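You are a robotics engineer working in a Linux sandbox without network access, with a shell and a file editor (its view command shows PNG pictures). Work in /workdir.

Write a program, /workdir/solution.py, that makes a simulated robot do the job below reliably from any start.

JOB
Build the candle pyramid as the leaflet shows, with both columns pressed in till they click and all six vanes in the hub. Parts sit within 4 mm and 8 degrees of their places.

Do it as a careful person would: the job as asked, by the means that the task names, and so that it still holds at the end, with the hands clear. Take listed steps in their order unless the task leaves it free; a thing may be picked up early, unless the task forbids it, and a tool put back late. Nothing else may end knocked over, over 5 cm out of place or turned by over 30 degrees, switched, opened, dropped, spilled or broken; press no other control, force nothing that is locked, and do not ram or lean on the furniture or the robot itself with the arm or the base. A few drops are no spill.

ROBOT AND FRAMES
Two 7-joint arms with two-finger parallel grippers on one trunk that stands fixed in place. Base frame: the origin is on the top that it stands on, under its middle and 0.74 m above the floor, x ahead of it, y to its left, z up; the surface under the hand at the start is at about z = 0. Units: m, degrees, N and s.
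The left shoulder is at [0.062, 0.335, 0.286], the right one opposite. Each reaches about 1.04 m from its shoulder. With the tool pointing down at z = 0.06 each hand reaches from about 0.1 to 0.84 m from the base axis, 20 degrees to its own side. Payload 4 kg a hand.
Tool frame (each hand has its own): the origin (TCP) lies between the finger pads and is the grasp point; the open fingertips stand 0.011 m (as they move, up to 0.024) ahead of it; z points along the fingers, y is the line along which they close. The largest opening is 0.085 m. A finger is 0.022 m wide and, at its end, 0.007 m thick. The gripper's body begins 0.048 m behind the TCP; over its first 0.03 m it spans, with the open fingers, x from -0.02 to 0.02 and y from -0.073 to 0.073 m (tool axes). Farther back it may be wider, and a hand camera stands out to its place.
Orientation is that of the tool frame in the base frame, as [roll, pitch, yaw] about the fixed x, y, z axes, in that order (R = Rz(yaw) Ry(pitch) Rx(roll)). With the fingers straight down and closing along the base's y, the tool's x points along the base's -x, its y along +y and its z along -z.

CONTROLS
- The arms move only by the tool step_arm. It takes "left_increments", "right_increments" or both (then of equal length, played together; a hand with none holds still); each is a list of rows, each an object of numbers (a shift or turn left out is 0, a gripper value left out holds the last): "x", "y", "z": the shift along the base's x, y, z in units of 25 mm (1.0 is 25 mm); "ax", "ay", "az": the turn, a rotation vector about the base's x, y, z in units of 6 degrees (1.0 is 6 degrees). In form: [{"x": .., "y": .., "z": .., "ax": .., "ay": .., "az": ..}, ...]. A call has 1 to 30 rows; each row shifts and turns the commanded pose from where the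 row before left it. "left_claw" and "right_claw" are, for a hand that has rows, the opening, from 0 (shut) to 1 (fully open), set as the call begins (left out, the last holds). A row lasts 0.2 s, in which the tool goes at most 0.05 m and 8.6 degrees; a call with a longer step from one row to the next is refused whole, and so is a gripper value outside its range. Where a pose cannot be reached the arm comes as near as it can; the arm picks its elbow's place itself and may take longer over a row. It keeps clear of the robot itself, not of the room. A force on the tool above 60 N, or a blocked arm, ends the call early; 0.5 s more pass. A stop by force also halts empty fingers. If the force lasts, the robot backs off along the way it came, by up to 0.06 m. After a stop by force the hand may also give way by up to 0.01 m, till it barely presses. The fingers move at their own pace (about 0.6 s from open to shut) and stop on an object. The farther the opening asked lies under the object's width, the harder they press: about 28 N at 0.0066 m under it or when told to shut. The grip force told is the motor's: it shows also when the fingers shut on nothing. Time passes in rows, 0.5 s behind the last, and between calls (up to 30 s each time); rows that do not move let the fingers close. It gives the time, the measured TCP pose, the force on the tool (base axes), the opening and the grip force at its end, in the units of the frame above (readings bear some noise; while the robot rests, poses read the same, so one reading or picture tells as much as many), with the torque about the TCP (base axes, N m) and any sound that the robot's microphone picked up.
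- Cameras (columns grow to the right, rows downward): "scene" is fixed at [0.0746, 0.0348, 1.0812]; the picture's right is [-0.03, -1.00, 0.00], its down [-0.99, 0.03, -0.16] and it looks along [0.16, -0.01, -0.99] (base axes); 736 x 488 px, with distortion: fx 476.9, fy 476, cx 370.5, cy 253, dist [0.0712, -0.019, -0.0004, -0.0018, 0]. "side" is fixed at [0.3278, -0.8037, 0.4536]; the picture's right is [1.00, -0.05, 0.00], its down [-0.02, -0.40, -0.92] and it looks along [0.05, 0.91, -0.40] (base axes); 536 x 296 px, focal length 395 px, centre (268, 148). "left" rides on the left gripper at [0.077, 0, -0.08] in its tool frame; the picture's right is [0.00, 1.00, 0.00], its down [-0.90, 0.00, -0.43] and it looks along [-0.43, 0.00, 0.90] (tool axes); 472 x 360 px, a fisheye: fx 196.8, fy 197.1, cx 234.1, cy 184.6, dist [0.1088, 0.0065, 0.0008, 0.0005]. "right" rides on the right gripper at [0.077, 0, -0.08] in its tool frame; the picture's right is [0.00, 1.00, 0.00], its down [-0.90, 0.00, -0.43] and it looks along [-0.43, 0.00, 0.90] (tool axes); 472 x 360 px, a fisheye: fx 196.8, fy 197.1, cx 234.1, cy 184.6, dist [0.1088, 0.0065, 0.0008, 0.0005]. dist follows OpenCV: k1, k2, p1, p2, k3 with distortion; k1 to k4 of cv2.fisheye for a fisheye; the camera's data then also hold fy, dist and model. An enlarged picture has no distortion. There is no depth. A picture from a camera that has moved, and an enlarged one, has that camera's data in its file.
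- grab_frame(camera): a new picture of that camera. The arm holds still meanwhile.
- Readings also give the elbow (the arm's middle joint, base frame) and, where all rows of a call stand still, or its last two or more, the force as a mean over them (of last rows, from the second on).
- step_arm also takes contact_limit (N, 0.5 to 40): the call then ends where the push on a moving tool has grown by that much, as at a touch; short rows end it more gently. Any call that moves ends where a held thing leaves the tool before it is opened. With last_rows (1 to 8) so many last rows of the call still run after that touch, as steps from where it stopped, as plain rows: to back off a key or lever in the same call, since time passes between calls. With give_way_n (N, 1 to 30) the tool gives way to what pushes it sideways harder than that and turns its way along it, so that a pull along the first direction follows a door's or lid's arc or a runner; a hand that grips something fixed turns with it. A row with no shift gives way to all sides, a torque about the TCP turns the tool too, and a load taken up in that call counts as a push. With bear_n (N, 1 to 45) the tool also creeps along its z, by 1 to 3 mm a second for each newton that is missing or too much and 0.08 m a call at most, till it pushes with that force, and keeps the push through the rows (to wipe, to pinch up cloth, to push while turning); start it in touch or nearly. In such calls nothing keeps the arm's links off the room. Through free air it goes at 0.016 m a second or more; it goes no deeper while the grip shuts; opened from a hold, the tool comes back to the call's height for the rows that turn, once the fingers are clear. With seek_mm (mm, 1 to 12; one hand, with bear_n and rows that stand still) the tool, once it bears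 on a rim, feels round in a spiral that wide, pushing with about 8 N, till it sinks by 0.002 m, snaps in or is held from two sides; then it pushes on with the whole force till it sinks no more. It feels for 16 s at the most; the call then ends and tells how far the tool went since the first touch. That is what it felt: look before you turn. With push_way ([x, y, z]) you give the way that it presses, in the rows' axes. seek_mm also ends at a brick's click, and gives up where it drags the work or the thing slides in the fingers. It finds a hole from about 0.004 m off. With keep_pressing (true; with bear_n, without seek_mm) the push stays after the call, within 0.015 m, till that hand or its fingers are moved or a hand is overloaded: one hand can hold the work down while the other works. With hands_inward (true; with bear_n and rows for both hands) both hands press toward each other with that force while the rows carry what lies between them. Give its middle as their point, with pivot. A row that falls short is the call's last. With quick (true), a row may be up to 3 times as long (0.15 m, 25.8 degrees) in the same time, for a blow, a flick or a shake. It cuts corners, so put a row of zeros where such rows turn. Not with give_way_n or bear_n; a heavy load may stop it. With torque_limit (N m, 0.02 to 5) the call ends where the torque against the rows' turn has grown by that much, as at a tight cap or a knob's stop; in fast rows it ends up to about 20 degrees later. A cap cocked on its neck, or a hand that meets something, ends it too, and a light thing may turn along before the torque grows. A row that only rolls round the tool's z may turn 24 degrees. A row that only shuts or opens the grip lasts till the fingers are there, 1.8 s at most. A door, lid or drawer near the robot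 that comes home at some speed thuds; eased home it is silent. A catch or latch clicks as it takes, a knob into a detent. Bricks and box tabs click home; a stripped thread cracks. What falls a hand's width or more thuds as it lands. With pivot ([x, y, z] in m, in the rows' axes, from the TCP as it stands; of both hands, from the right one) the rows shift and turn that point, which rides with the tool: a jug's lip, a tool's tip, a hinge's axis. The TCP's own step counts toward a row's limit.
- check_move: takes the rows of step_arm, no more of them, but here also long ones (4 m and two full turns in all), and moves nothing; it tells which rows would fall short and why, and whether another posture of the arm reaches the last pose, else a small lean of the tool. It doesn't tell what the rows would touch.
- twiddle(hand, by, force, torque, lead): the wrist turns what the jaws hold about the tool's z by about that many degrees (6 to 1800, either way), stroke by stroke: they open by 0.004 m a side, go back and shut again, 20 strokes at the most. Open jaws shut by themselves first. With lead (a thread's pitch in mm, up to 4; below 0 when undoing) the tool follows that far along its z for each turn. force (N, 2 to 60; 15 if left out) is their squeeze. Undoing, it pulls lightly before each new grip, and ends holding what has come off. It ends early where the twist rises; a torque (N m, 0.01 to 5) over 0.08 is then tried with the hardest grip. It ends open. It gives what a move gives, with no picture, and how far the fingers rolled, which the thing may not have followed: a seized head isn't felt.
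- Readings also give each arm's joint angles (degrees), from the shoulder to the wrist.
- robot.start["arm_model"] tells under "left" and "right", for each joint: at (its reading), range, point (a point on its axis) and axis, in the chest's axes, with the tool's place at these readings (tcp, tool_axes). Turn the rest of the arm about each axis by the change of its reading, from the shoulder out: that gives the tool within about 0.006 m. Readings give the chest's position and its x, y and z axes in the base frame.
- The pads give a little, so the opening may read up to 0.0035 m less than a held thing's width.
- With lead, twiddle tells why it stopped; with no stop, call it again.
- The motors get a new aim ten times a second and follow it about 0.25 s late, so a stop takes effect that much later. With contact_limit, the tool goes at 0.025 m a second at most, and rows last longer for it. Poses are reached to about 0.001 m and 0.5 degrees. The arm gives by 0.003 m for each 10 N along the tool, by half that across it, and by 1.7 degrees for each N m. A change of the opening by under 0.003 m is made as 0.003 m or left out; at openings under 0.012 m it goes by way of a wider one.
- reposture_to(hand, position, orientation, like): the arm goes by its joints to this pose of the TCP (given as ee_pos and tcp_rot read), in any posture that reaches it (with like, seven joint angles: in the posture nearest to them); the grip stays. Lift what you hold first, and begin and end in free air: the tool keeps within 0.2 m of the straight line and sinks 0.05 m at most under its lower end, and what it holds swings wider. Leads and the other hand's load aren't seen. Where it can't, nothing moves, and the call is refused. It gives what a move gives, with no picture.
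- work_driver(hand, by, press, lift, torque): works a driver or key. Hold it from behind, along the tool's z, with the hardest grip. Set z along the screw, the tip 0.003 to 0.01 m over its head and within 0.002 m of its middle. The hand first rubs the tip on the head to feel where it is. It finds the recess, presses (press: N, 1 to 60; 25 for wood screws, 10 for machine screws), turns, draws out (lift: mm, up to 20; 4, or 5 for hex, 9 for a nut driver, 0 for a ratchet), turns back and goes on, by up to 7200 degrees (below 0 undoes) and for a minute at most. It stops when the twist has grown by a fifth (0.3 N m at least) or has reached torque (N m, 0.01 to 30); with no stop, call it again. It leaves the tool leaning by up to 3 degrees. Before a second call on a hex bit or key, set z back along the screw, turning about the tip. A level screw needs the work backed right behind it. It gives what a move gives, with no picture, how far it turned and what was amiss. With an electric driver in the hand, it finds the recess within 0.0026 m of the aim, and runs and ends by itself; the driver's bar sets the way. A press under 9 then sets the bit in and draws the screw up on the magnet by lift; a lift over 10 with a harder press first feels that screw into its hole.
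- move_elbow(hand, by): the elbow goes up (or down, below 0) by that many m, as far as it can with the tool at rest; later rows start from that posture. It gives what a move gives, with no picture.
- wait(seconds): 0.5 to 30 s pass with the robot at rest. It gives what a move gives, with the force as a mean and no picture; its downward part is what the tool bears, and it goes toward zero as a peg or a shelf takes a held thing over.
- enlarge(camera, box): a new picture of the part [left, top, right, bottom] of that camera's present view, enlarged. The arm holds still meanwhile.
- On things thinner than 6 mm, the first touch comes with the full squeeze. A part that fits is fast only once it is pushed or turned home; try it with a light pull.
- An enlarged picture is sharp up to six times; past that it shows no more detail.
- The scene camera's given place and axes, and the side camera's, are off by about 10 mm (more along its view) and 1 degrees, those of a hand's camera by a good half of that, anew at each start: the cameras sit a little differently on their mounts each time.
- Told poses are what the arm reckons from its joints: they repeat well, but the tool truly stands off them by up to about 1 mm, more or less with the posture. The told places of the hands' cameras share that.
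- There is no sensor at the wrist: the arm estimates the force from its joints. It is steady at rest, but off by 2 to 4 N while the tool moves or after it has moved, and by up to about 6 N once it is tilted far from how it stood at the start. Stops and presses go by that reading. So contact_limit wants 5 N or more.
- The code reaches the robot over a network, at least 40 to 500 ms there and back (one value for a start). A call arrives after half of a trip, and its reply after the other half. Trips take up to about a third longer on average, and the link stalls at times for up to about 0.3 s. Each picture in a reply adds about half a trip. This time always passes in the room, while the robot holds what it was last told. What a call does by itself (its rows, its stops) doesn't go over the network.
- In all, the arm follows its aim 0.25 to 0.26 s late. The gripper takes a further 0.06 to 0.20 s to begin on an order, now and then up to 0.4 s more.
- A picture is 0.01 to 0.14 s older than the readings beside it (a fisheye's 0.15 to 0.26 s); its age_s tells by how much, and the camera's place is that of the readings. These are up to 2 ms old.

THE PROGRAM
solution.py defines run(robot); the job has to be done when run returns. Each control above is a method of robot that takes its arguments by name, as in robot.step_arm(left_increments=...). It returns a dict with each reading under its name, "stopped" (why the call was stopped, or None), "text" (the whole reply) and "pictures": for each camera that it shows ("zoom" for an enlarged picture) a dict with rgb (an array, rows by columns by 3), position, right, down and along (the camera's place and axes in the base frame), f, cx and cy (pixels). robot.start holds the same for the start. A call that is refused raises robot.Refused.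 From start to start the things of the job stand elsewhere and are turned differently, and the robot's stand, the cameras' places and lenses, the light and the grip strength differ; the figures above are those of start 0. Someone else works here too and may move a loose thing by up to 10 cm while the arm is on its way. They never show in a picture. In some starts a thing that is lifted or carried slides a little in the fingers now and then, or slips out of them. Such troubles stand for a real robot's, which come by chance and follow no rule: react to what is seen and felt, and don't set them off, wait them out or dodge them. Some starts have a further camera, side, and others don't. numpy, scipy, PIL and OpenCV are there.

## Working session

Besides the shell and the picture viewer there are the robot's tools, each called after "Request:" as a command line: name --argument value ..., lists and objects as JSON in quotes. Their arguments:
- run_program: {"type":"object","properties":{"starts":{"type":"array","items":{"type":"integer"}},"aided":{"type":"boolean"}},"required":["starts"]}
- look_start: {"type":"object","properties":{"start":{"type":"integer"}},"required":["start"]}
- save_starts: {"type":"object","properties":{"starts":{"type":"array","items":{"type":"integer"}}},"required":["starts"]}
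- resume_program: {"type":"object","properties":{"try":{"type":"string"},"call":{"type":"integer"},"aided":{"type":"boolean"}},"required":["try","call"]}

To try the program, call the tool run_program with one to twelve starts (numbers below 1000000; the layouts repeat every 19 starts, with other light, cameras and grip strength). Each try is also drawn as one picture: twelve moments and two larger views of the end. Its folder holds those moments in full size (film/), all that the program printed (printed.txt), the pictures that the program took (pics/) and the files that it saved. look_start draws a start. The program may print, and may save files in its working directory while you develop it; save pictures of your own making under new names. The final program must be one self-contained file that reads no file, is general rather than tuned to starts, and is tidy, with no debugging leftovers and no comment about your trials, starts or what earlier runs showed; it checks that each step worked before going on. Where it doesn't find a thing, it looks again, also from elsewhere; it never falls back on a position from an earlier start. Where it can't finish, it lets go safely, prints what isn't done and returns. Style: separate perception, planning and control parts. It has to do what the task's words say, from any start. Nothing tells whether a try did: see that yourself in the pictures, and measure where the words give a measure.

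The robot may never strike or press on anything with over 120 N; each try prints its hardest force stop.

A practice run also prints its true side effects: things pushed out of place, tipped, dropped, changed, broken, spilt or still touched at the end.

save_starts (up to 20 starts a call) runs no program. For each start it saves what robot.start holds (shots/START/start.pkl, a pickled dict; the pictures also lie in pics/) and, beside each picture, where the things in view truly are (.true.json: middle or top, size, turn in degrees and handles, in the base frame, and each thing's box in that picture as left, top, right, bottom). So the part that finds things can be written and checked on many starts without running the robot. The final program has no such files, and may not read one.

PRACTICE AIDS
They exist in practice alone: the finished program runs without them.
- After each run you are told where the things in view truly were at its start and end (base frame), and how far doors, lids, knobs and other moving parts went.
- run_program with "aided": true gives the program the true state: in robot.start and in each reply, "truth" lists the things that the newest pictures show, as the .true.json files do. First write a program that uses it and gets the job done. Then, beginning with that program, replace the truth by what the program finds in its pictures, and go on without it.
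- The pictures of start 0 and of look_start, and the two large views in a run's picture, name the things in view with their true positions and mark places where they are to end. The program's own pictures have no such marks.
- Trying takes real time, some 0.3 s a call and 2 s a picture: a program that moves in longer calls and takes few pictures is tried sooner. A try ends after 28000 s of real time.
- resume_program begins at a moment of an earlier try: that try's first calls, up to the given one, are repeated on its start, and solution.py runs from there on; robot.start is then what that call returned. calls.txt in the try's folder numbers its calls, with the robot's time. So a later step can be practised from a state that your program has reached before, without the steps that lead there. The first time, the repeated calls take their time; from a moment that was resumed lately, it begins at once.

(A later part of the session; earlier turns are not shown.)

```bash
cd /workdir && ls src dev runs && wc -l src/*.py && cat src/m_job.py
```

```text
dev:
base.py
build.py
c1.py
c2.py
col.py
d1.py
d2.py
d3.py
d4.py
d5.py
dbg.py
devbase.py
e1.py
e2.py
e3.py
e4.py
e5.py
e_1.py
ed.py
exp.py
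f1.py
f2.py
fake.py
k0.py
k1.py
kin.py
lg.py
load.py
mont.py
p1.py
p2.py
p3.py
p4.py
p5.py
p6.py
r1.py
s1.py
sh1.py
sh2.py
sh3.py
show.py
sim.py
sm.py
t1.py
tools.py
trace.py
v1.py
v2.py
v3.py
v4.py
v5.py
v6.py
v7.py
w1.py
x1.py

runs:
002_start1
003_start0
004_start0
005_start0
006_start0
007_start0
008_start0
008_start1
008_start2
008_start3
009_start10
009_start11
009_start16
009_start18
009_start2
009_start5
009_start6
009_start8
010_start2
011_start10
011_start11
011_start16
011_start18
011_start5
011_start6
011_start8
012_start0
013_start0
014_start0
015_start0
016_start0
017_start19
017_start20
017_start21
017_start22
017_start23
017_start24
017_start25
017_start26
sim_014_start0
sim_016_start0

src:
a_geometry.py
b_shapes_core.py
c_kit.py
d_fit.py
e_room.py
f_find.py
g_motion.py
h_grasp.py
i_control.py
j_mover.py
k_scout.py
l_fitter.py
m_job.py
   141 src/a_geometry.py
   154 src/b_shapes_core.py
   145 src/c_kit.py
   233 src/d_fit.py
   130 src/e_room.py
   359 src/f_find.py
   288 src/g_motion.py
   384 src/h_grasp.py
   148 src/i_control.py
    99 src/j_mover.py
   174 src/k_scout.py
   251 src/l_fitter.py
   171 src/m_job.py
  2677 total


# ======================================================================================================================
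# The job
# ======================================================================================================================

class Job:
    """Goes through the leaflet's steps, and sees to it that a setback is made good."""

    PATIENCE, MOST_ROUNDS = 10, 120
    TURNS = (0, 30, -30, 15, -15, 45, -45)

    def __init__(self, robot):
        self.rig = Rig(robot)
        self.room = Room(find_walls(robot.start["pictures"]["scene"]))
        self.mover = Mover(self.rig, self.room)
        self.scout = Scout(self.rig, self.room, self.mover)
        self.steps, self.turns = leaflet_steps(self.room), itertools.cycle(self.TURNS)
        self.seats = [seat for seats in self.steps for seat in seats]
        self.sought, self.doubtful, self.inspected_at = set(), False, None

    def open_seats(self):
        """The empty seats of the first step that has any."""
        return next(filter(None, ([seat for seat in seats if seat.part is None] for seats in self.steps)), [])

    @contextlib.contextmanager
    def working(self, plan):
        """A fitter for a plan; after a setback its hand is freed, and the plan is liked less."""
        fitter, tried = Fitter(self.scout, plan), (plan.part, plan.hand, plan.grasp)
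        try:
            yield fitter
        except Setback:
            self.mover.failures[tried] += 1
            self.doubtful |= norm(fitter.tool[:2, 3] - self.seats[0].carrier.pose[:2, 3]) < 0.13
            self.sought.discard(plan.part)
            fitter.back_out()
            raise

    def choose(self, seats, ways=(Planner.transfer, Planner.shift)):
        """A plan for one of the parts that belong in some seats: to fit it, or else to put it down better."""
        def failures(part):
            return sum(count for (tried, _, _), count in self.mover.failures.items() if tried is part)

        parts = [part for part in self.room.all(*seats[0].kinds) if part.state == LOOSE]
        parts.sort(key=lambda part: (failures(part) // 2, -lean(part.pose)))
        plans = (way(self.mover.planner(part), part, seats) for way in ways for part in parts)
        return next(filter(None, plans), None)

    def present(self, seats):
        """Turns the turntable till one of some seats on it stands well clear of both columns; gives that seat."""
        turntable, options = seats[0].carrier, []
        home, columns = turntable.pose, heading(turntable.carrier.pose[:3, 0])
        for side in (columns + 90, columns - 90):
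            angle, seat = min(((wrap(side - heading(s.pose[:3, 3] - home[:3, 3])), s) for s in seats), key=lambda e: abs(e[0]))
            angle *= abs(angle) > 12
            self.room.move(turntable, home @ spin(angle))
            plan = self.choose([seat], [Planner.transfer])
            self.room.move(turntable, home)
            options.append(((plan.cost if plan else 1000) + 25 * bool(angle) + 0.1 * abs(angle), angle, seat))
        _, angle, seat = min(options, key=lambda option: option[0])
        plan = angle and self.mover.planner(turntable).touch(turntable, SHAFT_GRASP, angle)
        if plan:
            with self.working(plan) as fitter:
                fitter.twist(angle)
        return seat

    def fit_one(self, seats):
        """Brings a part to one of some seats, or to where it can be taken better."""
        if "tree" in seats[0].kinds:
            seats = [self.present(seats)]
        plan = self.choose(seats)
        if plan is None:
            self.sought.clear()
            self.scout.survey(next(self.turns))
            raise Setback(f"no {' or '.join(seats[0].kinds)} could be taken")
        with self.working(plan) as fitter:
            fitter.pick()
            seat = fitter.bring([plan.seat] if isinstance(plan.seat, Spot) else seats)
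            if seat is None:
                raise Setback(f"the {plan.part.kind} can't be brought to its place as it is held")
            if isinstance(seat, Spot):
                fitter.set_down(seat)
                fitter.let_go()
                self.scout.search(plan.part.middle)
            else:
                fitter.insert(seat)
                fitter.let_go()
                proud = fitter.check(seat) > 1.3 * MM
                seat.pushes_due = 2 * (not fitter.clicked if plan.part.kind == "column" else proud)

    def push_home(self, seat):
        seat.pushes_due -= 1
        part = seat.part
        plan = part.kind in THUMBS and self.mover.planner(part).touch(part, THUMBS[part.kind])
        if plan:
            with self.working(plan) as fitter:
                fitter.push_home()
                if fitter.check(seat) < 2 * MM and (fitter.clicked or part.kind != "column"):
                    seat.pushes_due = 0

    def seek(self):
        """Looks for the things that are newly lost: where they were last, and then all over the top."""
        new, turned_by = [thing for thing in self.room.lost if thing not in self.sought], next(self.turns)
        self.sought.update(new)
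        for thing in new:
            if thing.state == LOST and thing.pose is not None:
                self.scout.search(thing.middle, turned_by)
        if any(thing.state == LOST for thing in new):
            self.scout.survey(turned_by)
        self.sought.intersection_update(self.room.lost)

    def advance(self):
        """Does the next thing that is to be done; whether all is done.

        The pyramid is inspected after a setback near it, before the bar shuts it, and at the end.
        """
        seats, (base,) = self.open_seats(), self.room.all("base")
        milestone = "end" if not seats else "bar" if "bar" in seats[0].kinds else None
        proud = [seat for seat in self.seats if seat.part and seat.pushes_due]
        if base.state == LOST:
            self.sought.discard(base)
            self.seek()
            if base.state == LOST:
                raise Setback("the base wasn't found")
        elif self.doubtful or (milestone and not proud and self.inspected_at != milestone):
            self.scout.inspect(self.seats, next(self.turns) / 2)
            self.doubtful, self.inspected_at = False, milestone
        elif not self.sought.issuperset(self.room.lost):
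            self.seek()
        elif proud:
            self.push_home(proud[0])
        elif seats:
            self.inspected_at = None if milestone != "bar" else milestone
            self.fit_one(seats)
        else:
            return True
        return False

    def build(self):
        """Works till all is done, or till too many setbacks come in a row."""
        surveyed, setbacks, most_fitted = False, 0, 0
        for _ in range(self.MOST_ROUNDS):
            try:
                if not surveyed:
                    self.scout.first_survey(next(self.turns))
                    surveyed = True
                elif self.advance():
                    return
            except Setback as setback:
                print(f"Setback: {setback}.")
                setbacks += 1
            fitted = sum(seat.part is not None for seat in self.seats)
            if fitted > most_fitted:
                setbacks, most_fitted = 0, fitted
            if setbacks >= self.PATIENCE:
                return

    def finish(self):
        """Takes both hands away, and tells what isn't done."""
        for hand in HANDS:
            with contextlib.suppress(Setback):
                self.mover.park(hand)
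        missing = collections.Counter(" or ".join(seat.kinds) for seat in self.seats if seat.part is None)
        print("Not fitted: " + ", ".join(f"{count} {kind}" for kind, count in missing.items()) if missing
              else "The pyramid is built.")


def run(robot):
    job = Job(robot)
    job.build()
    job.finish()
```

```bash
cd /workdir && cat src/h_grasp.py
```

```text
# ======================================================================================================================
# Planning 2: seats, grasps and views
# ======================================================================================================================

SPINS = {"vane": (0,), "bar": (0, 180)}
ANY_SPIN = range(0, 360, 15)
STEADY_RESTS = {"column": [(0, 90)], "turntable": [(0, 0), (0, 103)], "tree": [(0, 99)], "toadstool": [(0, 81)],
                "candle": [(0, 0), (0, 90)], "bar": [(0, 0)], "knob": [(0, 0), (0, 90)], "hub": [(0, 0), (0, 90)],
                "vane": [(-34, 9)]}


@dataclass(eq=False)
class Seat:
    """Where a part of one of some kinds belongs on its carrier, and how deep it goes in, in metres."""

    kinds: tuple
    carrier: Thing
    place: np.ndarray
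    depth: float
    spins: tuple = ANY_SPIN
    part: Thing = None
    firm, pushes_due = True, 0

    @property
    def pose(self):
        return self.carrier.pose @ self.place

    @property
    def guides(self):
        """The things that tell where the seat is."""
        return [self.carrier]

    @property
    def stages(self):
        """The seats that a part passes on its way in, this one last."""
        return [self]

    def mouths(self):
        """The points where the part and the carrier first meet."""
        return carry(self.pose, MOUTHS[self.kinds[0]] * MM)

    def goals(self):
        return [self.pose @ spin(angle) for angle in self.spins]

    def nearest(self, where):
        """The seated pose that a part comes to from some pose with the least turning."""
        if self.kinds[0] in SPINS:
            return max(self.goals(), key=lambda goal: goal[:3, 0] @ where[:3, 0])
        return pose(self.pose[:3, 3], turn_onto(where[:3, 2], self.pose[:3, 2]) @ where[:3, :3])

    def height_of(self, where):
        """How high a part stands over its seated pose; None if it isn't in the seat at all."""
        off = difference(self.nearest(where), where)
        in_line = norm(off[:2]) < 3 * MM and math.degrees(norm(off[3:])) < 7
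        return off[2] if in_line and -3 * MM < off[2] < self.depth - 1.5 * MM else None

    def book(self, part):
        part.state, part.seat, self.part = FITTED, self, part


@dataclass(eq=False)
class BarSeat(Seat):
    """The cross bar goes over the shaft first, and then over the pins of both columns."""

    columns: list = None
    turntable: Thing = None
    on_shaft: bool = False

    @property
    def pose(self):
        a, b = (carry(column.pose, COLUMN_HEAD * MM * Z) for column in self.columns)
        middle = carry(self.turntable.pose, SHAFT_TOP * MM * Z) - self.depth * Z if self.on_shaft else (a + b) / 2
        return pose(middle, turn(Z, heading(a - b)))

    @property
    def firm(self):
        return not self.on_shaft

    @property
    def guides(self):
        return [*self.columns, self.turntable][:2 + self.on_shaft]

    @property
    def stages(self):
        return [replace(self, depth=0.012, on_shaft=True), self]

    def mouths(self):
        return carry(self.pose, self.depth * Z + np.outer([0] if self.on_shaft else [-1, 1], COLUMN_REACH * MM * X))


class Spot(Seat):
    """A place on the mat where a part can be put down in one of its resting poses."""

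    def __init__(self, kind, place):
        super().__init__((kind,), None, place, 0.0, SPINS.get(kind, ANY_SPIN))

    @property
    def pose(self):
        return self.place

    @property
    def guides(self):
        return []

    def mouths(self):
        return carry(self.pose, SHAPES[self.kinds[0]].middle[None])


MOUTHS = {kind: np.array([[0, 0, height]]) for kind, height in (
    ("column", 0), ("turntable", BEARING_DEPTH), ("tree", FIGURE_PEG), ("candle", CUP_DEPTH), ("knob", KNOB_DEPTH),
    ("hub", HUB_DEPTH), ("vane", 0))}


def leaflet_steps(room):
    """The seats of the pyramid, step by step as the leaflet numbers them."""
    (base,), (turntable,), (hub,), columns = (room.all(kind) for kind in ("base", "turntable", "hub", "column"))

    def seats(kinds, carriers, places, depth, **more):
        return [Seat(kinds, carrier, pose(np.array(place[:3]) * MM, turn(Z, sum(place[3:]))), depth * MM, **more)
                for carrier in carriers for place in places]

    return [seats(("column",), [base], [(side * COLUMN_REACH, 0, BASE_TOP) for side in (1, -1)], COLUMN_PEG),
            seats(("turntable",), [base], [(0, 0, BEARING_TOP - BEARING_DEPTH)], BEARING_DEPTH, spins=range(30, 360, 60)),
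            seats(("tree", "toadstool"), [turntable], ring(DISC_REACH, 3, z=DISC_TOP - FIGURE_PEG), FIGURE_PEG),
            seats(("candle",), [base], [(*at, CUP_TOP - CUP_DEPTH) for at in CUPS], CUP_DEPTH),
            [BarSeat(("bar",), base, None, (COLUMN_TOP - COLUMN_HEAD) * MM, SPINS["bar"], None, columns, turntable)],
            seats(("knob",), columns, [(0, 0, COLUMN_TOP - KNOB_DEPTH)], KNOB_DEPTH),
            seats(("hub",), [turntable], [(0, 0, SHAFT_TOP - HUB_DEPTH)], HUB_DEPTH),
            seats(("vane",), [hub], [(*at, 60 * k) for k, at in enumerate(ring(HUB_REACH, 6, z=HUB_TOP))], VANE_PEG,
                  spins=SPINS["vane"])]


@dataclass(eq=False)
class Grasp:
    """The tool's pose in a part's frame, with the part's width there."""

    tool: np.ndarray
    width: float
    cost: float

    @property
    def release(self):
        return max(self.width + 0.007, 0.015)


def grasps(point, width, bites, tilts, side=0.0, roll=0.0, corner=0.0, cost=0.0):
    """Grasps whose fingertips pass a point by some bites, at some tilts; the first of each is liked best.

    Lengths are in mm. Well tilted fingers take the point that far toward their lower corner.
    """
    return [Grasp(pose(np.array(point) * MM, turn(X, roll) @ hand_turn(side, tilt))
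                  @ pose([-corner * MM * np.sign(tilt) * (abs(tilt) > 20), 0, bite * MM - fingertip(width * MM)]),
                  width * MM, cost + 0.8 * abs(tilt - tilts[0]) + 6 * (bites[0] - bite) ** 0.7)
            for bite in bites for tilt in tilts]


def vane_grasps(bites, tilts, roll=0.0):
    """Grasps on a vane's stem, with the camera on the peg's side or, less liked, on the blade's."""
    return [grasp for side, cost in ((180, 0), (0, 30))
            for grasp in grasps((11.5, 0, 4.7), 9.4 if roll % 180 else 7.9, bites, tilts, side, roll, cost=cost)]


PIN_GRASP, = grasps((0, 0, COLUMN_HEAD), 6, (-1.5,), (0,))
SHAFT_GRASP, = grasps((0, 0, 165), 6, (5,), (0,))
GRASPS = {
    "column": [PIN_GRASP] + grasps((0, 0, 113), 18, (3, 0), (45, 20, -20, 0), cost=150),
    "turntable": [SHAFT_GRASP] + grasps((0, 0, 165), 6, (5,), (20, -20), cost=16)
    + grasps((0, 0, 96), 14, (4, 0), (45, 60), cost=60),
    "tree": grasps((0, 0, 17), 21.2, (5, 3), (25, 35, 45), corner=3)
    + grasps((0, 0, 17), 21.2, (3, 1.5), (45, 55, 65), cost=25),
    "toadstool": grasps((0, 0, 27.5), 21.2, (7, 3, 1.5), (25, 35, 45, 55, 65)),
    "candle": grasps((0, 0, 40), 14, (6, 0), (0, 15, -15, 30, 45)),
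    "bar": grasps((0, 0, 5), 24, (3.2,), (0,)) + grasps((0, 0, 5), 24, (1.5,), (12, -12), cost=30),
    "knob": grasps((0, 0, 7.6), 18.8, (5, 3.5), (0, 12, -12, 30, -30, 45, -45), corner=4.5),
    "hub": grasps((0, 0, 11), 55.6, (6, 2), (0, 15, -15, 30, -30, 45)),
    "vane": vane_grasps((3, 2, 1), (0, 10, -10))}
THUMBS = {kind: grasps((0, 0, height), 0, (0,), (0,))[0] for kind, height in (
    ("column", COLUMN_TOP), ("turntable", SHAFT_TOP), ("candle", 60.3), ("knob", 17), ("hub", HUB_TOP), ("vane", 9.4))}
LOOKOUTS = {"bar": (0, 35, 0), "hub": (-30, 0, 0)}
SHIFTING_GRASPS = {
    "column": grasps((0, 0, 31), 18, (6, 3), (90, 65, 115)),
    "turntable": grasps((0, 0, 100), 14, (5,), (90, 70, 110)),
    "tree": grasps((0, 0, 17), 21.2, (5, 3), (0, 15, -15, -30, 90, 70, 110)),
    "toadstool": grasps((0, 0, 27.5), 21.2, (5, 3), (0, 15, -15, -30, 90, 70, 110, 135, 160)),
    "candle": grasps((0, 0, 30), 14, (5, 3), (90, 70, 110)),
    "bar": [grasp for x in (-45, 45) for grasp in grasps((x, 0, 5), 24, (3.2, 1.5), (0, 12, -12))],
    "knob": grasps((0, 0, 7.6), 18.8, (4, 2), (90, 135, 160, 180)),
    "hub": grasps((0, 0, 11), 55.6, (6, 2), (90, 135, 180)),
    "vane": [grasp for roll in (0, 90, -90, 180) for grasp in vane_grasps((3.5, 1.5), (0, 25, -25, 45, -45), roll)]}


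@dataclass(eq=False)
class Plan:
    """How a part is taken: by which hand, with which tool pose in the part's frame, and with which opening."""

    part: Thing
    hand: str
    grasp: Grasp
    tool: np.ndarray
    grip: np.ndarray
    opening: float
    cost: float
    seat: Seat = None


def backed(tool, distance):
    return tool @ pose(-distance * Z)


def pick_path(part, tool):
    """Tool poses from where the fingers are clear of a part to where they grasp it."""
    clear = 0.05 - carry(inverse(tool), part.corners)[:, 2].min()
    return [backed(tool, distance) for distance in (max(clear, 0.045), 0.02, 0.007, 0)]


def twist_path(part, tool, angle):
    """The poses of a tool, given in a part's frame, that turns the part about its axis by an angle."""
    return [part.pose @ spin(a) @ tool for a in np.linspace(0, angle, 1 + math.ceil(abs(angle) / 30))]


def seat_path(seat, goal, grip):
    """Tool poses from well above a seat to where the held part sits in it."""
    entry = seat.stages[0].pose[2, 3] + seat.stages[0].depth - seat.pose[2, 3]
    return [shifted(goal @ inverse(grip), height * Z) for height in (entry + 0.07, entry + 0.03, entry, 0.007, 0)]


def lookout(kind, tool):
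    """A tool pose shifted so that the held part doesn't hide what is under it from its own hand's camera."""
    return shifted(tool, tool[:3, :3] @ LOOKOUTS.get(kind, (0, 0, 0)) * [MM, MM, 0])


class Planner:
    """Chooses how to take parts and how to turn them at their seats.

    Spaces are given for each hand. Failures count how often each (part, hand, grasp) has been tried in vain.
    """

    def __init__(self, spaces, failures):
        self.spaces, self.failures, self.known = spaces, failures, {}

    def closeness(self, path, opening):
        """A cost that grows as the hand comes near things on a path, without end where it would touch."""
        cost = 0.0
        for tool, worth in zip(path[::-1], (0.5, 1, 1, 1, 1)):
            gap = self.spaces["left"].hand_gap(tool, opening)
            if gap < 0.9 * MM:
                return math.inf
            cost += worth * (0.06 / gap + 800 * max(0.0, 0.012 - gap))
        return cost

    def ranked(self, hand, options):
        """Yields some (cost, stops, result) as (cost, result), by rising cost when the arm's posture is counted too."""
        ways = cheapest_first(((cost, rest) for cost, *rest in options), lambda way: self.spaces[hand].posture(way[0])[1])
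        return ((cost, result) for cost, (_, result) in ways)

    def cheapest(self, hand, options):
        return next(self.ranked(hand, options), (math.inf, None))

    def picks(self, part, grasp, twist=0.0):
        """The ways to make a grasp, as (cost, stops, (tool, grip, opening)). A lying vane rights itself in the fingers."""
        level = heading(part.pose[2, :3]) if lean(part.pose) > 20 else 0.0
        roll = wrap(math.degrees(math.atan2(*part.pose[2, 1:3]) - math.atan2(*-grasp.tool[1:3, 2])))
        slants = {-np.clip(roll, -most, most) for most in (0, 7, 14, 22, 32)} if part.kind == "vane" else (0,)
        options = []
        for angle, slant in itertools.product(SPINS.get(part.kind, np.array(ANY_SPIN) + level), slants):
            pads = pose(carry(grasp.tool, (fingertip(grasp.width) - 0.003) * Z))
            tool = spin(angle) @ pads @ pose(rot=turn(X, slant)) @ inverse(pads) @ grasp.tool
            world = part.pose @ tool
            tilt, slope = 180 - lean(world), math.degrees(math.asin(abs(world[2, 1])))
            if tilt < 72 and (slope < 16 or part.kind in SPINS or lean(part.pose) < 45):
                path = pick_path(part, world)
                for spare, cost in ((0.014, 0), (0.008 + 0.0001 * abs(slant), 12)):
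                    cost += self.closeness(path, grasp.width + spare) + 0.3 * slope + 1.5 * abs(slant) + max(0, tilt - 45)
                    if cost < math.inf:
                        result = tool, inverse(spin(angle) @ grasp.tool), grasp.width + spare
                        options.append((cost, [path[0], *twist_path(part, tool, twist)], result))
        return options

    def landings(self, seats, grip, opening):
        """The ways to bring a held part to some seats, as (cost, stops, (seat, goal))."""
        paths = [(seat_path(seat, goal, grip), (seat, goal)) for seat in seats for goal in seat.goals()]
        options = [(self.closeness(path, opening) + abs(path[0][2, 1]) * 40, [path[0], path[-1]], result)
                   for path, result in paths if lean(path[0]) > 108 and abs(path[0][2, 1]) < 0.65]
        return [option for option in options if option[0] < math.inf]

    def _landing(self, seats, grasp, hand):
        """The cheapest landing for a grasp, as (cost, (seat, goal))."""
        key = tuple(seats), grasp
            options = self.landings(seats, inverse(grasp.tool), grasp.release)
            self.known[key] = {each: self.cheapest(each, options) for each in HANDS}
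        return self.known[key][hand]

    def transfer(self, part, seats, choice=None):
        """The best plan to take a part straight to one of some seats, with some choice of grasps; None if there is none."""
        best = None
        for grasp in sorted(choice or GRASPS[part.kind], key=lambda g: g.cost):
            settled = best and not self.failures[part, best.hand, best.grasp]
            if settled and grasp.cost > best.grasp.cost + min(40.0, best.cost - 80):
                break
            picks = self.picks(part, grasp)
            for hand in HANDS if picks else ():
                taking, pick = self.cheapest(hand, picks)
                landing, place = self._landing(seats, grasp, hand) if pick else (math.inf, None)
                cost = grasp.cost + taking + landing + 50 * self.failures[part, hand, grasp]
                if cost < (best.cost if best else math.inf):
                    best = Plan(part, hand, grasp, *pick, cost, place[0])
        return best

    def touch(self, part, grasp, twist=0.0):
        """The best plan to make a grasp on a part that stays where it is, and to twist it; None if there is none."""
        picks = self.picks(part, grasp, twist)
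        plans = [Plan(part, hand, grasp, *pick, cost + 50 * self.failures[part, hand, grasp])
                 for hand in HANDS for cost, pick in [self.cheapest(hand, picks)] if pick]
        return min(plans, key=lambda plan: plan.cost, default=None)

    def clearings(self, count=3):
        """The places on the mat, in easy reach, that are farthest from everything."""
        space = self.spaces["left"]
        places = np.array(list(itertools.product(np.arange(0.2, 0.46, 0.02), np.arange(-0.45, 0.46, 0.02), [0])))
        room = np.minimum(cKDTree(space.points[space.points[:, 2] < 0.25, :2]).query(places[:, :2])[0],
                          np.min([offset - places @ normal - 0.04 for normal, offset in space.walls], 0))
        chosen = []
        for place in places[np.argsort(-np.minimum(room, 0.11) + 0.03 * np.abs(places[:, 1]))]:
            if len(chosen) < count and all(norm(place - other) > 0.1 for other in chosen):
                chosen.append(place)
        return chosen

    def spots(self, kind, rests):
        return [Spot(kind, pose(place + 0.001 * Z, turn(Z, yaw)) @ resting(kind, *rest))
                for place in self.clearings() for rest in rests for yaw in range(0, 360, 45)]

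    def shift(self, part, seats):
        """A plan to put a part down where and how it can be taken to one of some seats; None if there is none."""
        for rest in STEADY_RESTS[part.kind]:
            onward = [(self.transfer(Thing(part.kind, spot.pose), seats), spot) for spot in self.spots(part.kind, [rest])]
            spots = [spot for _, spot in sorted(((plan.cost, spot) for plan, spot in onward if plan), key=lambda e: e[0])]
            plan = spots and self.transfer(part, spots[:10], GRASPS[part.kind] + SHIFTING_GRASPS[part.kind])
            if plan:
                return plan
        return None


def view_pose(target, side, elevation, distance):
    """The tool pose whose camera looks at a target from a heading and an elevation, past the fingers."""
    rot = hand_turn(side, 64.5 + 16 - elevation)
    return pose(eye_at(target, side, elevation, distance) - rot @ MOUNT[:3, 3], rot)


def eye_at(target, side, elevation, distance):
    return target + turn(Z, side) @ turn(Y, -elevation) @ X * distance


def views_about(side, elevation, distance, sides=(0, 20, -20, 45, -45, 75, -75)):
    """A view and those near it, as (heading, elevation, distance, cost)."""
    return [(side + a, elevation + b, distance + c, 0.7 * abs(a) + 1.5 * abs(b) + 300 * abs(c))
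            for a in sides for b in (0, -12, 12) for c in (0, -0.05, 0.05)]


def watch_cost(eye, mouths, first_eye, used, shown, blockers):
    """How poorly an eye adds to a first one and some used ones in seeing where some (shape, pose) meet at the mouths."""
    cost = 0.0
    for mouth in mouths:
        near = [entry for entry in shown if norm(carry(entry[1], entry[0].skin[::4]) - mouth).min() < 0.02]
        for shape, where in near:
            others = [*blockers, *(entry for entry in shown if entry[1] is not where)]
            cost += 240 * (1 - shape.visible(where, eye, others, mouth, 0.024)) ** 2 / len(near)
        across = abs(math.sin(math.radians(heading(eye - mouth) - heading(first_eye - mouth))))
        cost += 30 * (1 - across) + 3 * max(0.0, 50 - angle_between(eye - mouth, first_eye - mouth))
        cost += sum(2.5 * max(0.0, 35 - angle_between(eye - mouth, other - mouth)) for other in used)
    return cost / len(mouths)


def watch_views(within_reach, mouths, *scene):
    """Views of a joint for the free hand, as (heading, elevation, distance, cost); the scene is as for watch_cost."""
    target, views = mouths.mean(0), []
    for side, elevation in itertools.product(range(0, 360, 20), (15, 27, 40, 55)):
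        distances = [d for d in (0.23, 0.28, 0.34) if within_reach(view_pose(target, side, elevation, d))]
        if distances:
            cost = watch_cost(eye_at(target, side, elevation, distances[0]), mouths, *scene)
            views += [(side, elevation, d, cost + 0.5 * abs(elevation - 27) + 250 * (d - 0.23)) for d in distances]
    return views
```

```bash
cd /workdir && cat src/g_motion.py src/j_mover.py
```

```text
# ======================================================================================================================
# Planning 1: postures and ways of the arms
# ======================================================================================================================

SWINGS = np.arange(-70.0, 71.0, 10.0)
TRAVEL_HEIGHTS = (0.13, 0.19, 0.25, 0.31, 0.37, 0.43)


def cheapest_first(options, rest_of_cost):
    """Yields (cost, option) by rising cost, from some (part of the cost, option); the rest is reckoned only if needed."""
    queue = sorted((cost, k, False, option) for k, (cost, option) in enumerate(options))
    while queue:
        cost, k, whole, option = heapq.heappop(queue)
        if whole:
            yield cost, option
        elif (total := cost + rest_of_cost(option)) < math.inf:
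            heapq.heappush(queue, (total, k, True, option))


class Arm:
    """Shoulder, elbow and wrist as a ball joint, a hinge and a ball joint."""

    GIRTHS = np.array([70, 60, 55, 55, 55, 60, 72, 60, 50, 48, 52, 62, 50]) * MM

    def __init__(self, model, chest):
        points, axes, frame = np.array(model["point"]), unit(model["axis"]), np.eye(4)
        straight = []
        for point, axis, at in zip(points, axes, model["at"]):
            straight.append((carry(frame, point), frame[:3, :3] @ axis))
            rot = turn(axis, -at)
            frame = frame @ pose(point - rot @ point, rot)
        self.signs = np.array([np.sign(axis[2 if i % 2 == 0 else 1]) for i, (_, axis) in enumerate(straight)])
        heights = [point[2] for point, _ in straight]
        self.shoulder = np.array([straight[0][0][0], straight[0][0][1], heights[1]]) + chest
        self.upper, self.fore = heights[3] - heights[1], heights[5] - heights[3]
        self.hand = carry(frame, model["tcp"])[2] - heights[5]
        self.limits = np.array(model["range"])

    def _links(self, joints):
        """The tool's pose, the elbow, the wrist and the joints' axes."""
        rot, rots = np.eye(3), []
        for k, angle in enumerate(np.radians(joints * self.signs)):
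            c, s = math.cos(angle), math.sin(angle)
            rot = rot @ ([[c, 0, s], [0, 1, 0], [-s, 0, c]] if k % 2 else [[c, -s, 0], [s, c, 0], [0, 0, 1]])
            rots.append(rot)
        elbow = self.shoulder + self.upper * rots[1][:, 2]
        wrist = elbow + self.fore * rots[3][:, 2]
        axes = np.array([r[:, 1 if k % 2 else 2] for k, r in enumerate(rots)]) * self.signs[:, None]
        return pose(wrist + self.hand * rot[:, 2], rot * [-1, -1, 1]), elbow, wrist, axes

    @property
    def foot(self):
        """The pillar and the shoulder as balls, (middles, radii)."""
        return np.linspace(self.shoulder * [1, 1, 0], self.shoulder, 12), np.array([52] * 8 + [58, 66, 72, 72]) * MM

    def tool(self, joints):
        return self._links(joints)[0]

    def balls(self, joints):
        """The middles of the balls that stand for the links; GIRTHS are their radii."""
        tool, elbow, wrist, _ = self._links(joints)
        return np.vstack([np.linspace(self.shoulder, elbow, 7), np.linspace(elbow, wrist, 6)[1:],
                          wrist + 0.07 * tool[:3, 2]])

    def follow(self, joints, tools):
        """The postures that the least joint motion passes through, or None if the way can't be followed."""
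        out = []
        for goal in tools:
            for _ in range(2):
                tool, elbow, wrist, axes = self._links(joints)
                levers = tool[:3, 3] - np.array([self.shoulder] * 3 + [elbow] + [wrist] * 3)
                error = np.concatenate([goal[:3, 3] - tool[:3, 3], np.cross(tool[:3, :3].T, goal[:3, :3].T).sum(0) / 2])
                rates = np.hstack([np.cross(axes, levers), axes])
                step = np.degrees(rates @ np.linalg.solve(rates.T @ rates + 1e-6 * np.eye(6), error))
                joints = joints + step
                if np.abs(step).max() > 16 or self.slack(joints) < -2:
                    return None
            out.append(joints)
        return np.array(out)

    @staticmethod
    def _ball_joint(rots, flip):
        """The z, y, z angles of rotations, with the y angle of the given sign."""
        bend = flip * np.arccos(np.clip(rots[:, 2, 2], -1, 1))
        return np.degrees([np.arctan2(flip * rots[:, 1, 2], flip * rots[:, 0, 2]), bend,
                           np.arctan2(flip * rots[:, 2, 1], -flip * rots[:, 2, 0])]).T

    def postures(self, tool):
        """The joint angles [wrist flip, swing, joint] for a tool pose, or None; swing 0 has the elbow highest."""
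        wrist = tool[:3, 3] - self.hand * tool[:3, 2]
        span = norm(wrist - self.shoulder)
        cos_bend = (span ** 2 - self.upper ** 2 - self.fore ** 2) / (2 * self.upper * self.fore)
        if abs(cos_bend) >= 0.97:
            return None
        way = (wrist - self.shoulder) / span
        up = unit(Z - way[2] * way)
        along = (span ** 2 + self.upper ** 2 - self.fore ** 2) / (2 * span)
        a = np.radians(SWINGS)[:, None]
        out = np.cos(a) * up + np.sin(a) * np.cross(way, up)
        elbows = self.shoulder + along * way + math.sqrt(self.upper ** 2 - along ** 2) * out
        upper, fore, hinge = unit(elbows - self.shoulder), unit(wrist - elbows), np.cross(out, way)
        at_shoulder = np.stack([np.cross(hinge, upper), hinge, upper], 2)
        at_wrist = np.stack([np.cross(hinge, fore), hinge, fore], 1) @ (tool[:3, :3] * [-1, -1, 1])
        bend = np.full((len(SWINGS), 1), math.degrees(math.acos(cos_bend)))
        forward, backward = (self._ball_joint(at_shoulder, flip) for flip in (1, -1))
        first = np.where(np.abs(forward[:, 2:]) <= 90, forward, backward)
        return np.array([np.hstack([first, bend, self._ball_joint(at_wrist, flip)]) for flip in (1, -1)]) * self.signs

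    def slack(self, joints):
        """How far the joint nearest to an end of its range is from it."""
        return np.minimum(joints - self.limits[:, 0], self.limits[:, 1] - joints).min(-1)


class Space:
    """What one arm has to keep clear of: the top, walls as (normal, offset), and clouds as (points, radius)."""

    def __init__(self, arm, joints, clouds, walls):
        self.arm, self.joints, self.walls = arm, joints, walls
        clouds = [(points, radius) for points, radius in clouds if len(points)]
        self.points = np.vstack([points for points, _ in clouds]).astype(np.float32)
        self.radii = np.concatenate([np.broadcast_to(radius, len(points)) for points, radius in clouds])
        thick = self.radii > 0.02
        self.thick, self.thin = (self.points[thick], self.radii[thick]), cKDTree(self.points[~thick])

    def _room_gap(self, points, radii=0.0):
        return min(np.min(offset - points @ normal - radii) for normal, offset in self.walls)

    def ball_gap(self, centres, radii):
        """How far some balls are from everything, up to 0.05 m."""
        thin = self.thin.query(centres, distance_upper_bound=np.max(radii) + 0.05)[0] - radii
        thick = (norm(centres[:, None] - self.thick[0]) - self.thick[1]).min(1) - radii
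        return min(thin.min(), thick.min(), np.min(centres[:, 2] - radii), self._room_gap(centres, radii), 0.05)

    def arm_gap(self, joints):
        return self.ball_gap(self.arm.balls(joints)[3:], Arm.GIRTHS[3:])

    def hand_gap(self, tool, opening):
        """How far the hand is from everything, up to 0.03 m."""
        blocks, corners = gripper_blocks(opening), carry(tool, gripper_shape(opening).corners)
        gap = min(corners[:, 2].min(), self._room_gap(corners), 0.03)
        local = (self.points - tool[:3, 3].astype(np.float32)) @ tool[:3, :3].astype(np.float32)
        local[:, 1] = np.abs(local[:, 1])
        beyond = np.maximum(np.maximum(np.abs(local[:, 0] - 0.022) - 0.077, local[:, 1] - 0.076), local[:, 2] - 0.025)
        near = np.flatnonzero(beyond - self.radii < gap)
        if len(near):
            outside = np.maximum(np.maximum(blocks[:, 0:6:2] - local[near, None], local[near, None] - blocks[:, 1:6:2]), 0)
            across = np.maximum(np.hypot(outside[..., 0], outside[..., 1]) - blocks[:, 6], 0)
            gap = min(gap, (np.hypot(across, outside[..., 2]).min(1) - self.radii[near]).min())
        return gap

    def gap(self, tool, opening, load):
        """How far the hand and its load, as points in the tool's frame, are from everything."""
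        gap = self.hand_gap(tool, opening)
        return gap if load is None else min(gap, self.ball_gap(carry(tool, load), 0.0))

    def posture(self, tools):
        """The best posture for the first of some tool poses from which the others are reached, and its cost."""
        postures = [self.arm.postures(tool) for tool in tools]
        if any(p is None for p in postures):
            return None, math.inf
        postures = np.array(postures)
        slack = self.arm.slack(postures).min(0)
        jump = np.abs(np.diff(postures[..., 3:], axis=0)).max((0, 3)) if len(tools) > 1 else 0
        travel = np.abs(postures[0] - self.joints).max(-1)
        cost = (0.2 * np.abs(SWINGS) + 0.1 * np.abs(postures[0, ..., 2]) + 1.5 * np.maximum(0, 25 - slack)
                + np.array([[0], [30]]) + 0.1 * travel + np.where((slack < 7) | (jump > 60), math.inf, 0))
        wrist = tools[0][:3, 3] - self.arm.hand * tools[0][:3, 2]
        cost += 400 * max(0.0, -wrist[1] * np.sign(self.arm.shoulder[1]) - 0.03)
        best = None, math.inf
        for flip, swing in list(zip(*np.unravel_index(np.argsort(cost, None), cost.shape)))[:12]:
            if cost[flip, swing] >= best[1]:
                break
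            gap = min(self.arm_gap(joints) for joints in postures[:, flip, swing])
            total = cost[flip, swing] + 500 * (0.05 - gap)
            if gap > 0.02 and total < best[1]:
                best = postures[0, flip, swing], total
        return best

    def trace(self, joints, stops):
        """The postures along straight moves through some tool poses, or None if the arm can't make them safely."""
        poses = [self.arm.tool(joints)] + list(stops)
        path = self.arm.follow(joints, [tool for a, b in zip(poses, poses[1:]) for tool in line(a, b)])
        if path is None or self.arm.slack(path).min() < min(4, self.arm.slack(joints) - 0.5):
            return None
        least = min(0.008, self.arm_gap(joints) - 0.002)
        return path if all(self.arm_gap(posture) >= least for posture in path[::-2]) else None

    def free(self, tools, opening, load, margin):
        return all(self.gap(tool, opening, load) >= margin for tool in tools)

    def _swing(self, start, end, opening, load):
        """The postures in which a move by the joints is made, leg by leg, or None if it isn't free."""
        path = np.linspace(start, end, 2 + int(np.abs(end - start).sum() / 4))
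        tools = [self.arm.tool(joints) for joints in path]
        tilts = [180 - lean(tool) for tool in tools]
        if load is not None and max(tilts) > max(tilts[0], tilts[-1]) + 15:
            return None
        least = min(0.01, self.arm_gap(start) - 0.002)
        if any(self.arm_gap(joints) < least for joints in path) or not self.free(tools, opening, load, 0.027):
            return None
        return self._legs(path, np.array([tool[:3, 3] for tool in tools]))

    def _legs(self, path, places):
        """Splits a path till the tool keeps near the straight line of each leg."""
        chord = np.linspace(places[0], places[-1], len(places))
        if norm(places - chord).max() < 0.15 and places[:, 2].min() > chord[:, 2].min() - 0.035:
            return [path[-1]]
        half = len(path) // 2
        return self._legs(path[:half + 1], places[:half + 1]) + self._legs(path[half:], places[half:])

    def route(self, stops, opening, load, floor):
        """Steps that bring the tool to the first stop, in a posture that reaches the others; None if there are none.

        A step is a tool pose to go to in a straight line, or a posture to go to by the joints.
        Hand and load travel above the floor.
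        """
        here, straight, ends = self.arm.tool(self.joints), None, []
        best, _ = self.posture(stops)
        if best is None:
            return None
        lowest = min(here[2, 3], stops[0][2, 3])
        floor += 0.025 if load is None else max(0.025, -(load @ here[2, :3]).min(), -(load @ stops[0][2, :3]).min())
        floor = max(lowest, floor if norm(here[:2, 3] - stops[0][:2, 3]) > 0.04 else 0)
        for height in [floor, *(h for h in TRAVEL_HEIGHTS if h > floor + 0.02)]:
            start, rise = self._exit(self.joints, here, height, opening, load)
            end, _ = self._exit(best, stops[0], height, opening, load)
            if start is None or end is None:
                continue
            for way, posture in self._straight_ways(rise, start, end, stops, opening, load):
                straight = straight or way
                if norm(self.arm.balls(posture) - self.arm.balls(best)).max() < 0.1:
                    return way
            posture, _ = self.posture([end, *stops])
            if posture is not None and self.trace(posture, stops) is not None:
                ends.append((start, rise, posture))
                legs = self._swing(rise, posture, opening, load)
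                if legs:
                    return [start, *legs, stops[0]]
        if straight or not ends:
            return straight
        return self._detour(ends[-2:], stops[0], opening, load)

    def _exit(self, joints, tool, height, opening, load):
        """A pose at some height that a free straight move leads to, and its posture: right above, if there is room."""
        least, top = min(0.003, self.gap(tool, opening, load) - MM), raised(tool, height)
        home = heading(self.arm.shoulder - tool[:3, 3])
        asides = [length * turn(Z, home + angle)[:, 0] for length in (0.05, 0.1, 0.16) for angle in (0, 45, -45, 90, -90, 180)]
        fallback = None, None
        for aside in [np.zeros(3), *asides]:
            out = shifted(top, aside)
            roomy = self.gap(out, opening, load) > 0.027
            if (roomy or not aside.any()) and self.free(line(tool, out), opening, load, least):
                path = self.trace(joints, [out])
                if path is not None and (roomy or out[2, 3] < tool[2, 3] + 0.001):
                    return out, path[-1]
                fallback = fallback if path is None else (out, path[-1])
        return fallback

    def _straight_ways(self, joints, start, end, stops, opening, load):
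        """Free routes of straight moves, with the hand turning the short way or the long way, and their last postures."""
        margin = min(0.015, 0.2 * norm(start[:3, 3] - end[:3, 3]) + 0.03 * norm(difference(start, end)[3:]))
        middle = between(start, end, 0.5)
        for vias in ([], [pose(middle[:3, 3], turn(Z, 180) @ middle[:3, :3])]):
            way = [start, *vias, end]
            path = self.trace(joints, [*way[1:], stops[0]])
            if path is None or self.arm.slack(path).min() < min(8, self.arm.slack(joints) - 0.5):
                continue
            tools = [tool for a, b in zip(way, way[1:]) for tool in line(a, b)]
            if self.trace(path[-1], stops) is not None and self.free(tools, opening, load, margin):
                yield [*way, stops[0]], path[-1]

    def _detour(self, ends, stop, opening, load):
        """A route by way of one more posture, for one of some (tool pose, first posture, last posture)."""
        chance = np.random.default_rng(0)
        for attempt in range(80):
            start, first, last = ends[attempt % len(ends)]
            halfway = first + chance.uniform(0.2, 0.8) * (last - first)
            tool = raised(shifted(self.arm.tool(halfway), chance.normal(0, 0.02 + attempt * 0.0015, 3)), start[2, 3])
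            postures = self.arm.postures(tool)
            via = None if postures is None else postures[0, chance.integers(2, len(SWINGS) - 2)]
            if via is not None and self.arm.slack(via) > 8 and np.abs(via - halfway).max() < 110:
                out = self._swing(first, via, opening, load)
                back = out and self._swing(via, last, opening, load)
                if back:
                    return [start, *out, *back, stop]
        return None


class Mover:
    """Brings the hands to poses by planned routes, and points their cameras.

    A load is what a hand holds, as points in its tool's frame. A claim is the tool poses that it is about to go to.
    """

    def __init__(self, rig, room):
        self.rig, self.room = rig, room
        self.loads, self.claims = {hand: None for hand in HANDS}, {hand: [] for hand in HANDS}
        self.failures = collections.Counter()

    def _cloud(self, hand, tool, joints):
        """An arm with its hand and load, as clouds."""
        load = self.loads[hand]
        return [(self.rig.arms[hand].balls(joints), Arm.GIRTHS + 0.02),
                (carry(tool, gripper_shape(self.rig.opening(hand)).skin), 0.012),
                *([] if load is None else [(carry(tool, load), 0.005)])]

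    def body(self, hand):
        """An arm where it is and where it is about to be, as clouds."""
        rig, clouds = self.rig, []
        for tool in [rig.tool(hand), *self.claims[hand]]:
            path = rig.arms[hand].follow(rig.joints(hand), line(rig.tool(hand), tool))
            clouds += self._cloud(hand, tool, rig.joints(hand) if path is None else path[-1])
        return clouds

    def space(self, hand, but=(), alone=False):
        """What a hand has to keep clear of, leaving out some things; alone leaves out the other arm."""
        clouds = self.room.clouds(*but) + [arm.foot for arm in self.rig.arms.values()]
        clouds += [] if alone else self.body(other_hand(hand))
        return Space(self.rig.arms[hand], self.rig.joints(hand), clouds, self.room.limits())

    def planner(self, *but):
        return Planner({hand: self.space(hand, but, alone=True) for hand in HANDS}, self.failures)

    def _try_route(self, hand, stops, opening=0.0):
        space, alone, load = self.space(hand), self.space(hand, alone=True), self.loads[hand]
        span = max(self.rig.opening(hand), opening)
        if any(space.hand_gap(stop, span) < min(0.01, alone.hand_gap(stop, span)) for stop in stops):
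            return False
        floor = 0.025 + max((t.corners[:, 2].max() for t in self.room.things if t.state == LOOSE), default=0)
        route = space.route(stops, span, load, min(floor, 0.22))
        if route:
            self.rig.take_route(hand, route, 0.04 if load is None else 0.028)
        return bool(route)

    def go(self, hand, stops, opening=0.0):
        """Goes to the first stop, so that the others can be reached from there; whether there was a way.

        If there is none at first, the other arm makes way, and then this one starts anew from its own side.
        """
        if self._try_route(hand, stops, opening):
            return True
        posture, _ = self.space(hand, alone=True).posture(stops)
        if posture is None:
            return False
        wanted = [cloud for stop in stops for cloud in self._cloud(hand, stop, posture)]
        return any(self.park(*how) and self._try_route(hand, stops, opening) for how in ((other_hand(hand), wanted), (hand,)))

    def park(self, hand, wanted=()):
        """Takes a hand up and out to its own side, well clear of the other arm and of some clouds that it wants."""
        side, space = heading(self.rig.tool(hand)[:3, 0]), self.space(hand)
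        later = Space(space.arm, space.joints, [*wanted, *self.body(other_hand(hand))], space.walls)
        across = (0.16, 0.24, 0.12) if hand == "left" else (1.15, 1.05, 1.25)
        tools = [pose(self.room.spot(back, left, height), hand_turn(way)) for left in across
                 for back in (0.33, 0.42, 0.24) for height in (0.36, 0.48) for way in (side, 0, 180, 90, -90)]

        def rest_of_cost(tool):
            posture, cost = space.posture([tool])
            if posture is None or space.hand_gap(tool, WIDEST) < 0.025:
                return math.inf
            return cost + 3000 * (0.08 - later.hand_gap(tool, WIDEST) - later.arm_gap(posture))

        ways = cheapest_first(((0.1 * abs(wrap(heading(t[:3, 0]) - side)) + 100 * t[2, 3], t) for t in tools), rest_of_cost)
        return any(self._try_route(hand, [tool]) for _, tool in itertools.islice(ways, 0, 12, 2))

    def within_reach(self, hand):
        """A quick test of whether a hand can stand at a tool pose."""
        space, opening = self.space(hand), self.rig.opening(hand)
        return lambda tool: space.arm.postures(tool) is not None and space.hand_gap(tool, opening) > 0.025

    def aim(self, hand, target, views):
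        """Points a camera at a target from the best that can be reached of some (heading, elevation, distance, cost).

        The other arm makes way if it must, unless it holds something.
        """
        for _ in range(2):
            space, fits, failed = self.space(hand), self.within_reach(hand), []
            for _, tool in cheapest_first(((cost, view_pose(target, *view)) for *view, cost in views),
                                          lambda t: 0.7 * space.posture([t])[1] if fits(t) else math.inf):
                if len(failed) < 7 and all(norm(tool[:3, 3] - place) > 0.07 for place in failed):
                    if self._try_route(hand, [tool]):
                        return True
                    failed.append(tool[:3, 3])
            if self.loads[other_hand(hand)] is not None or not self.park(other_hand(hand)):
                break
        return False
```

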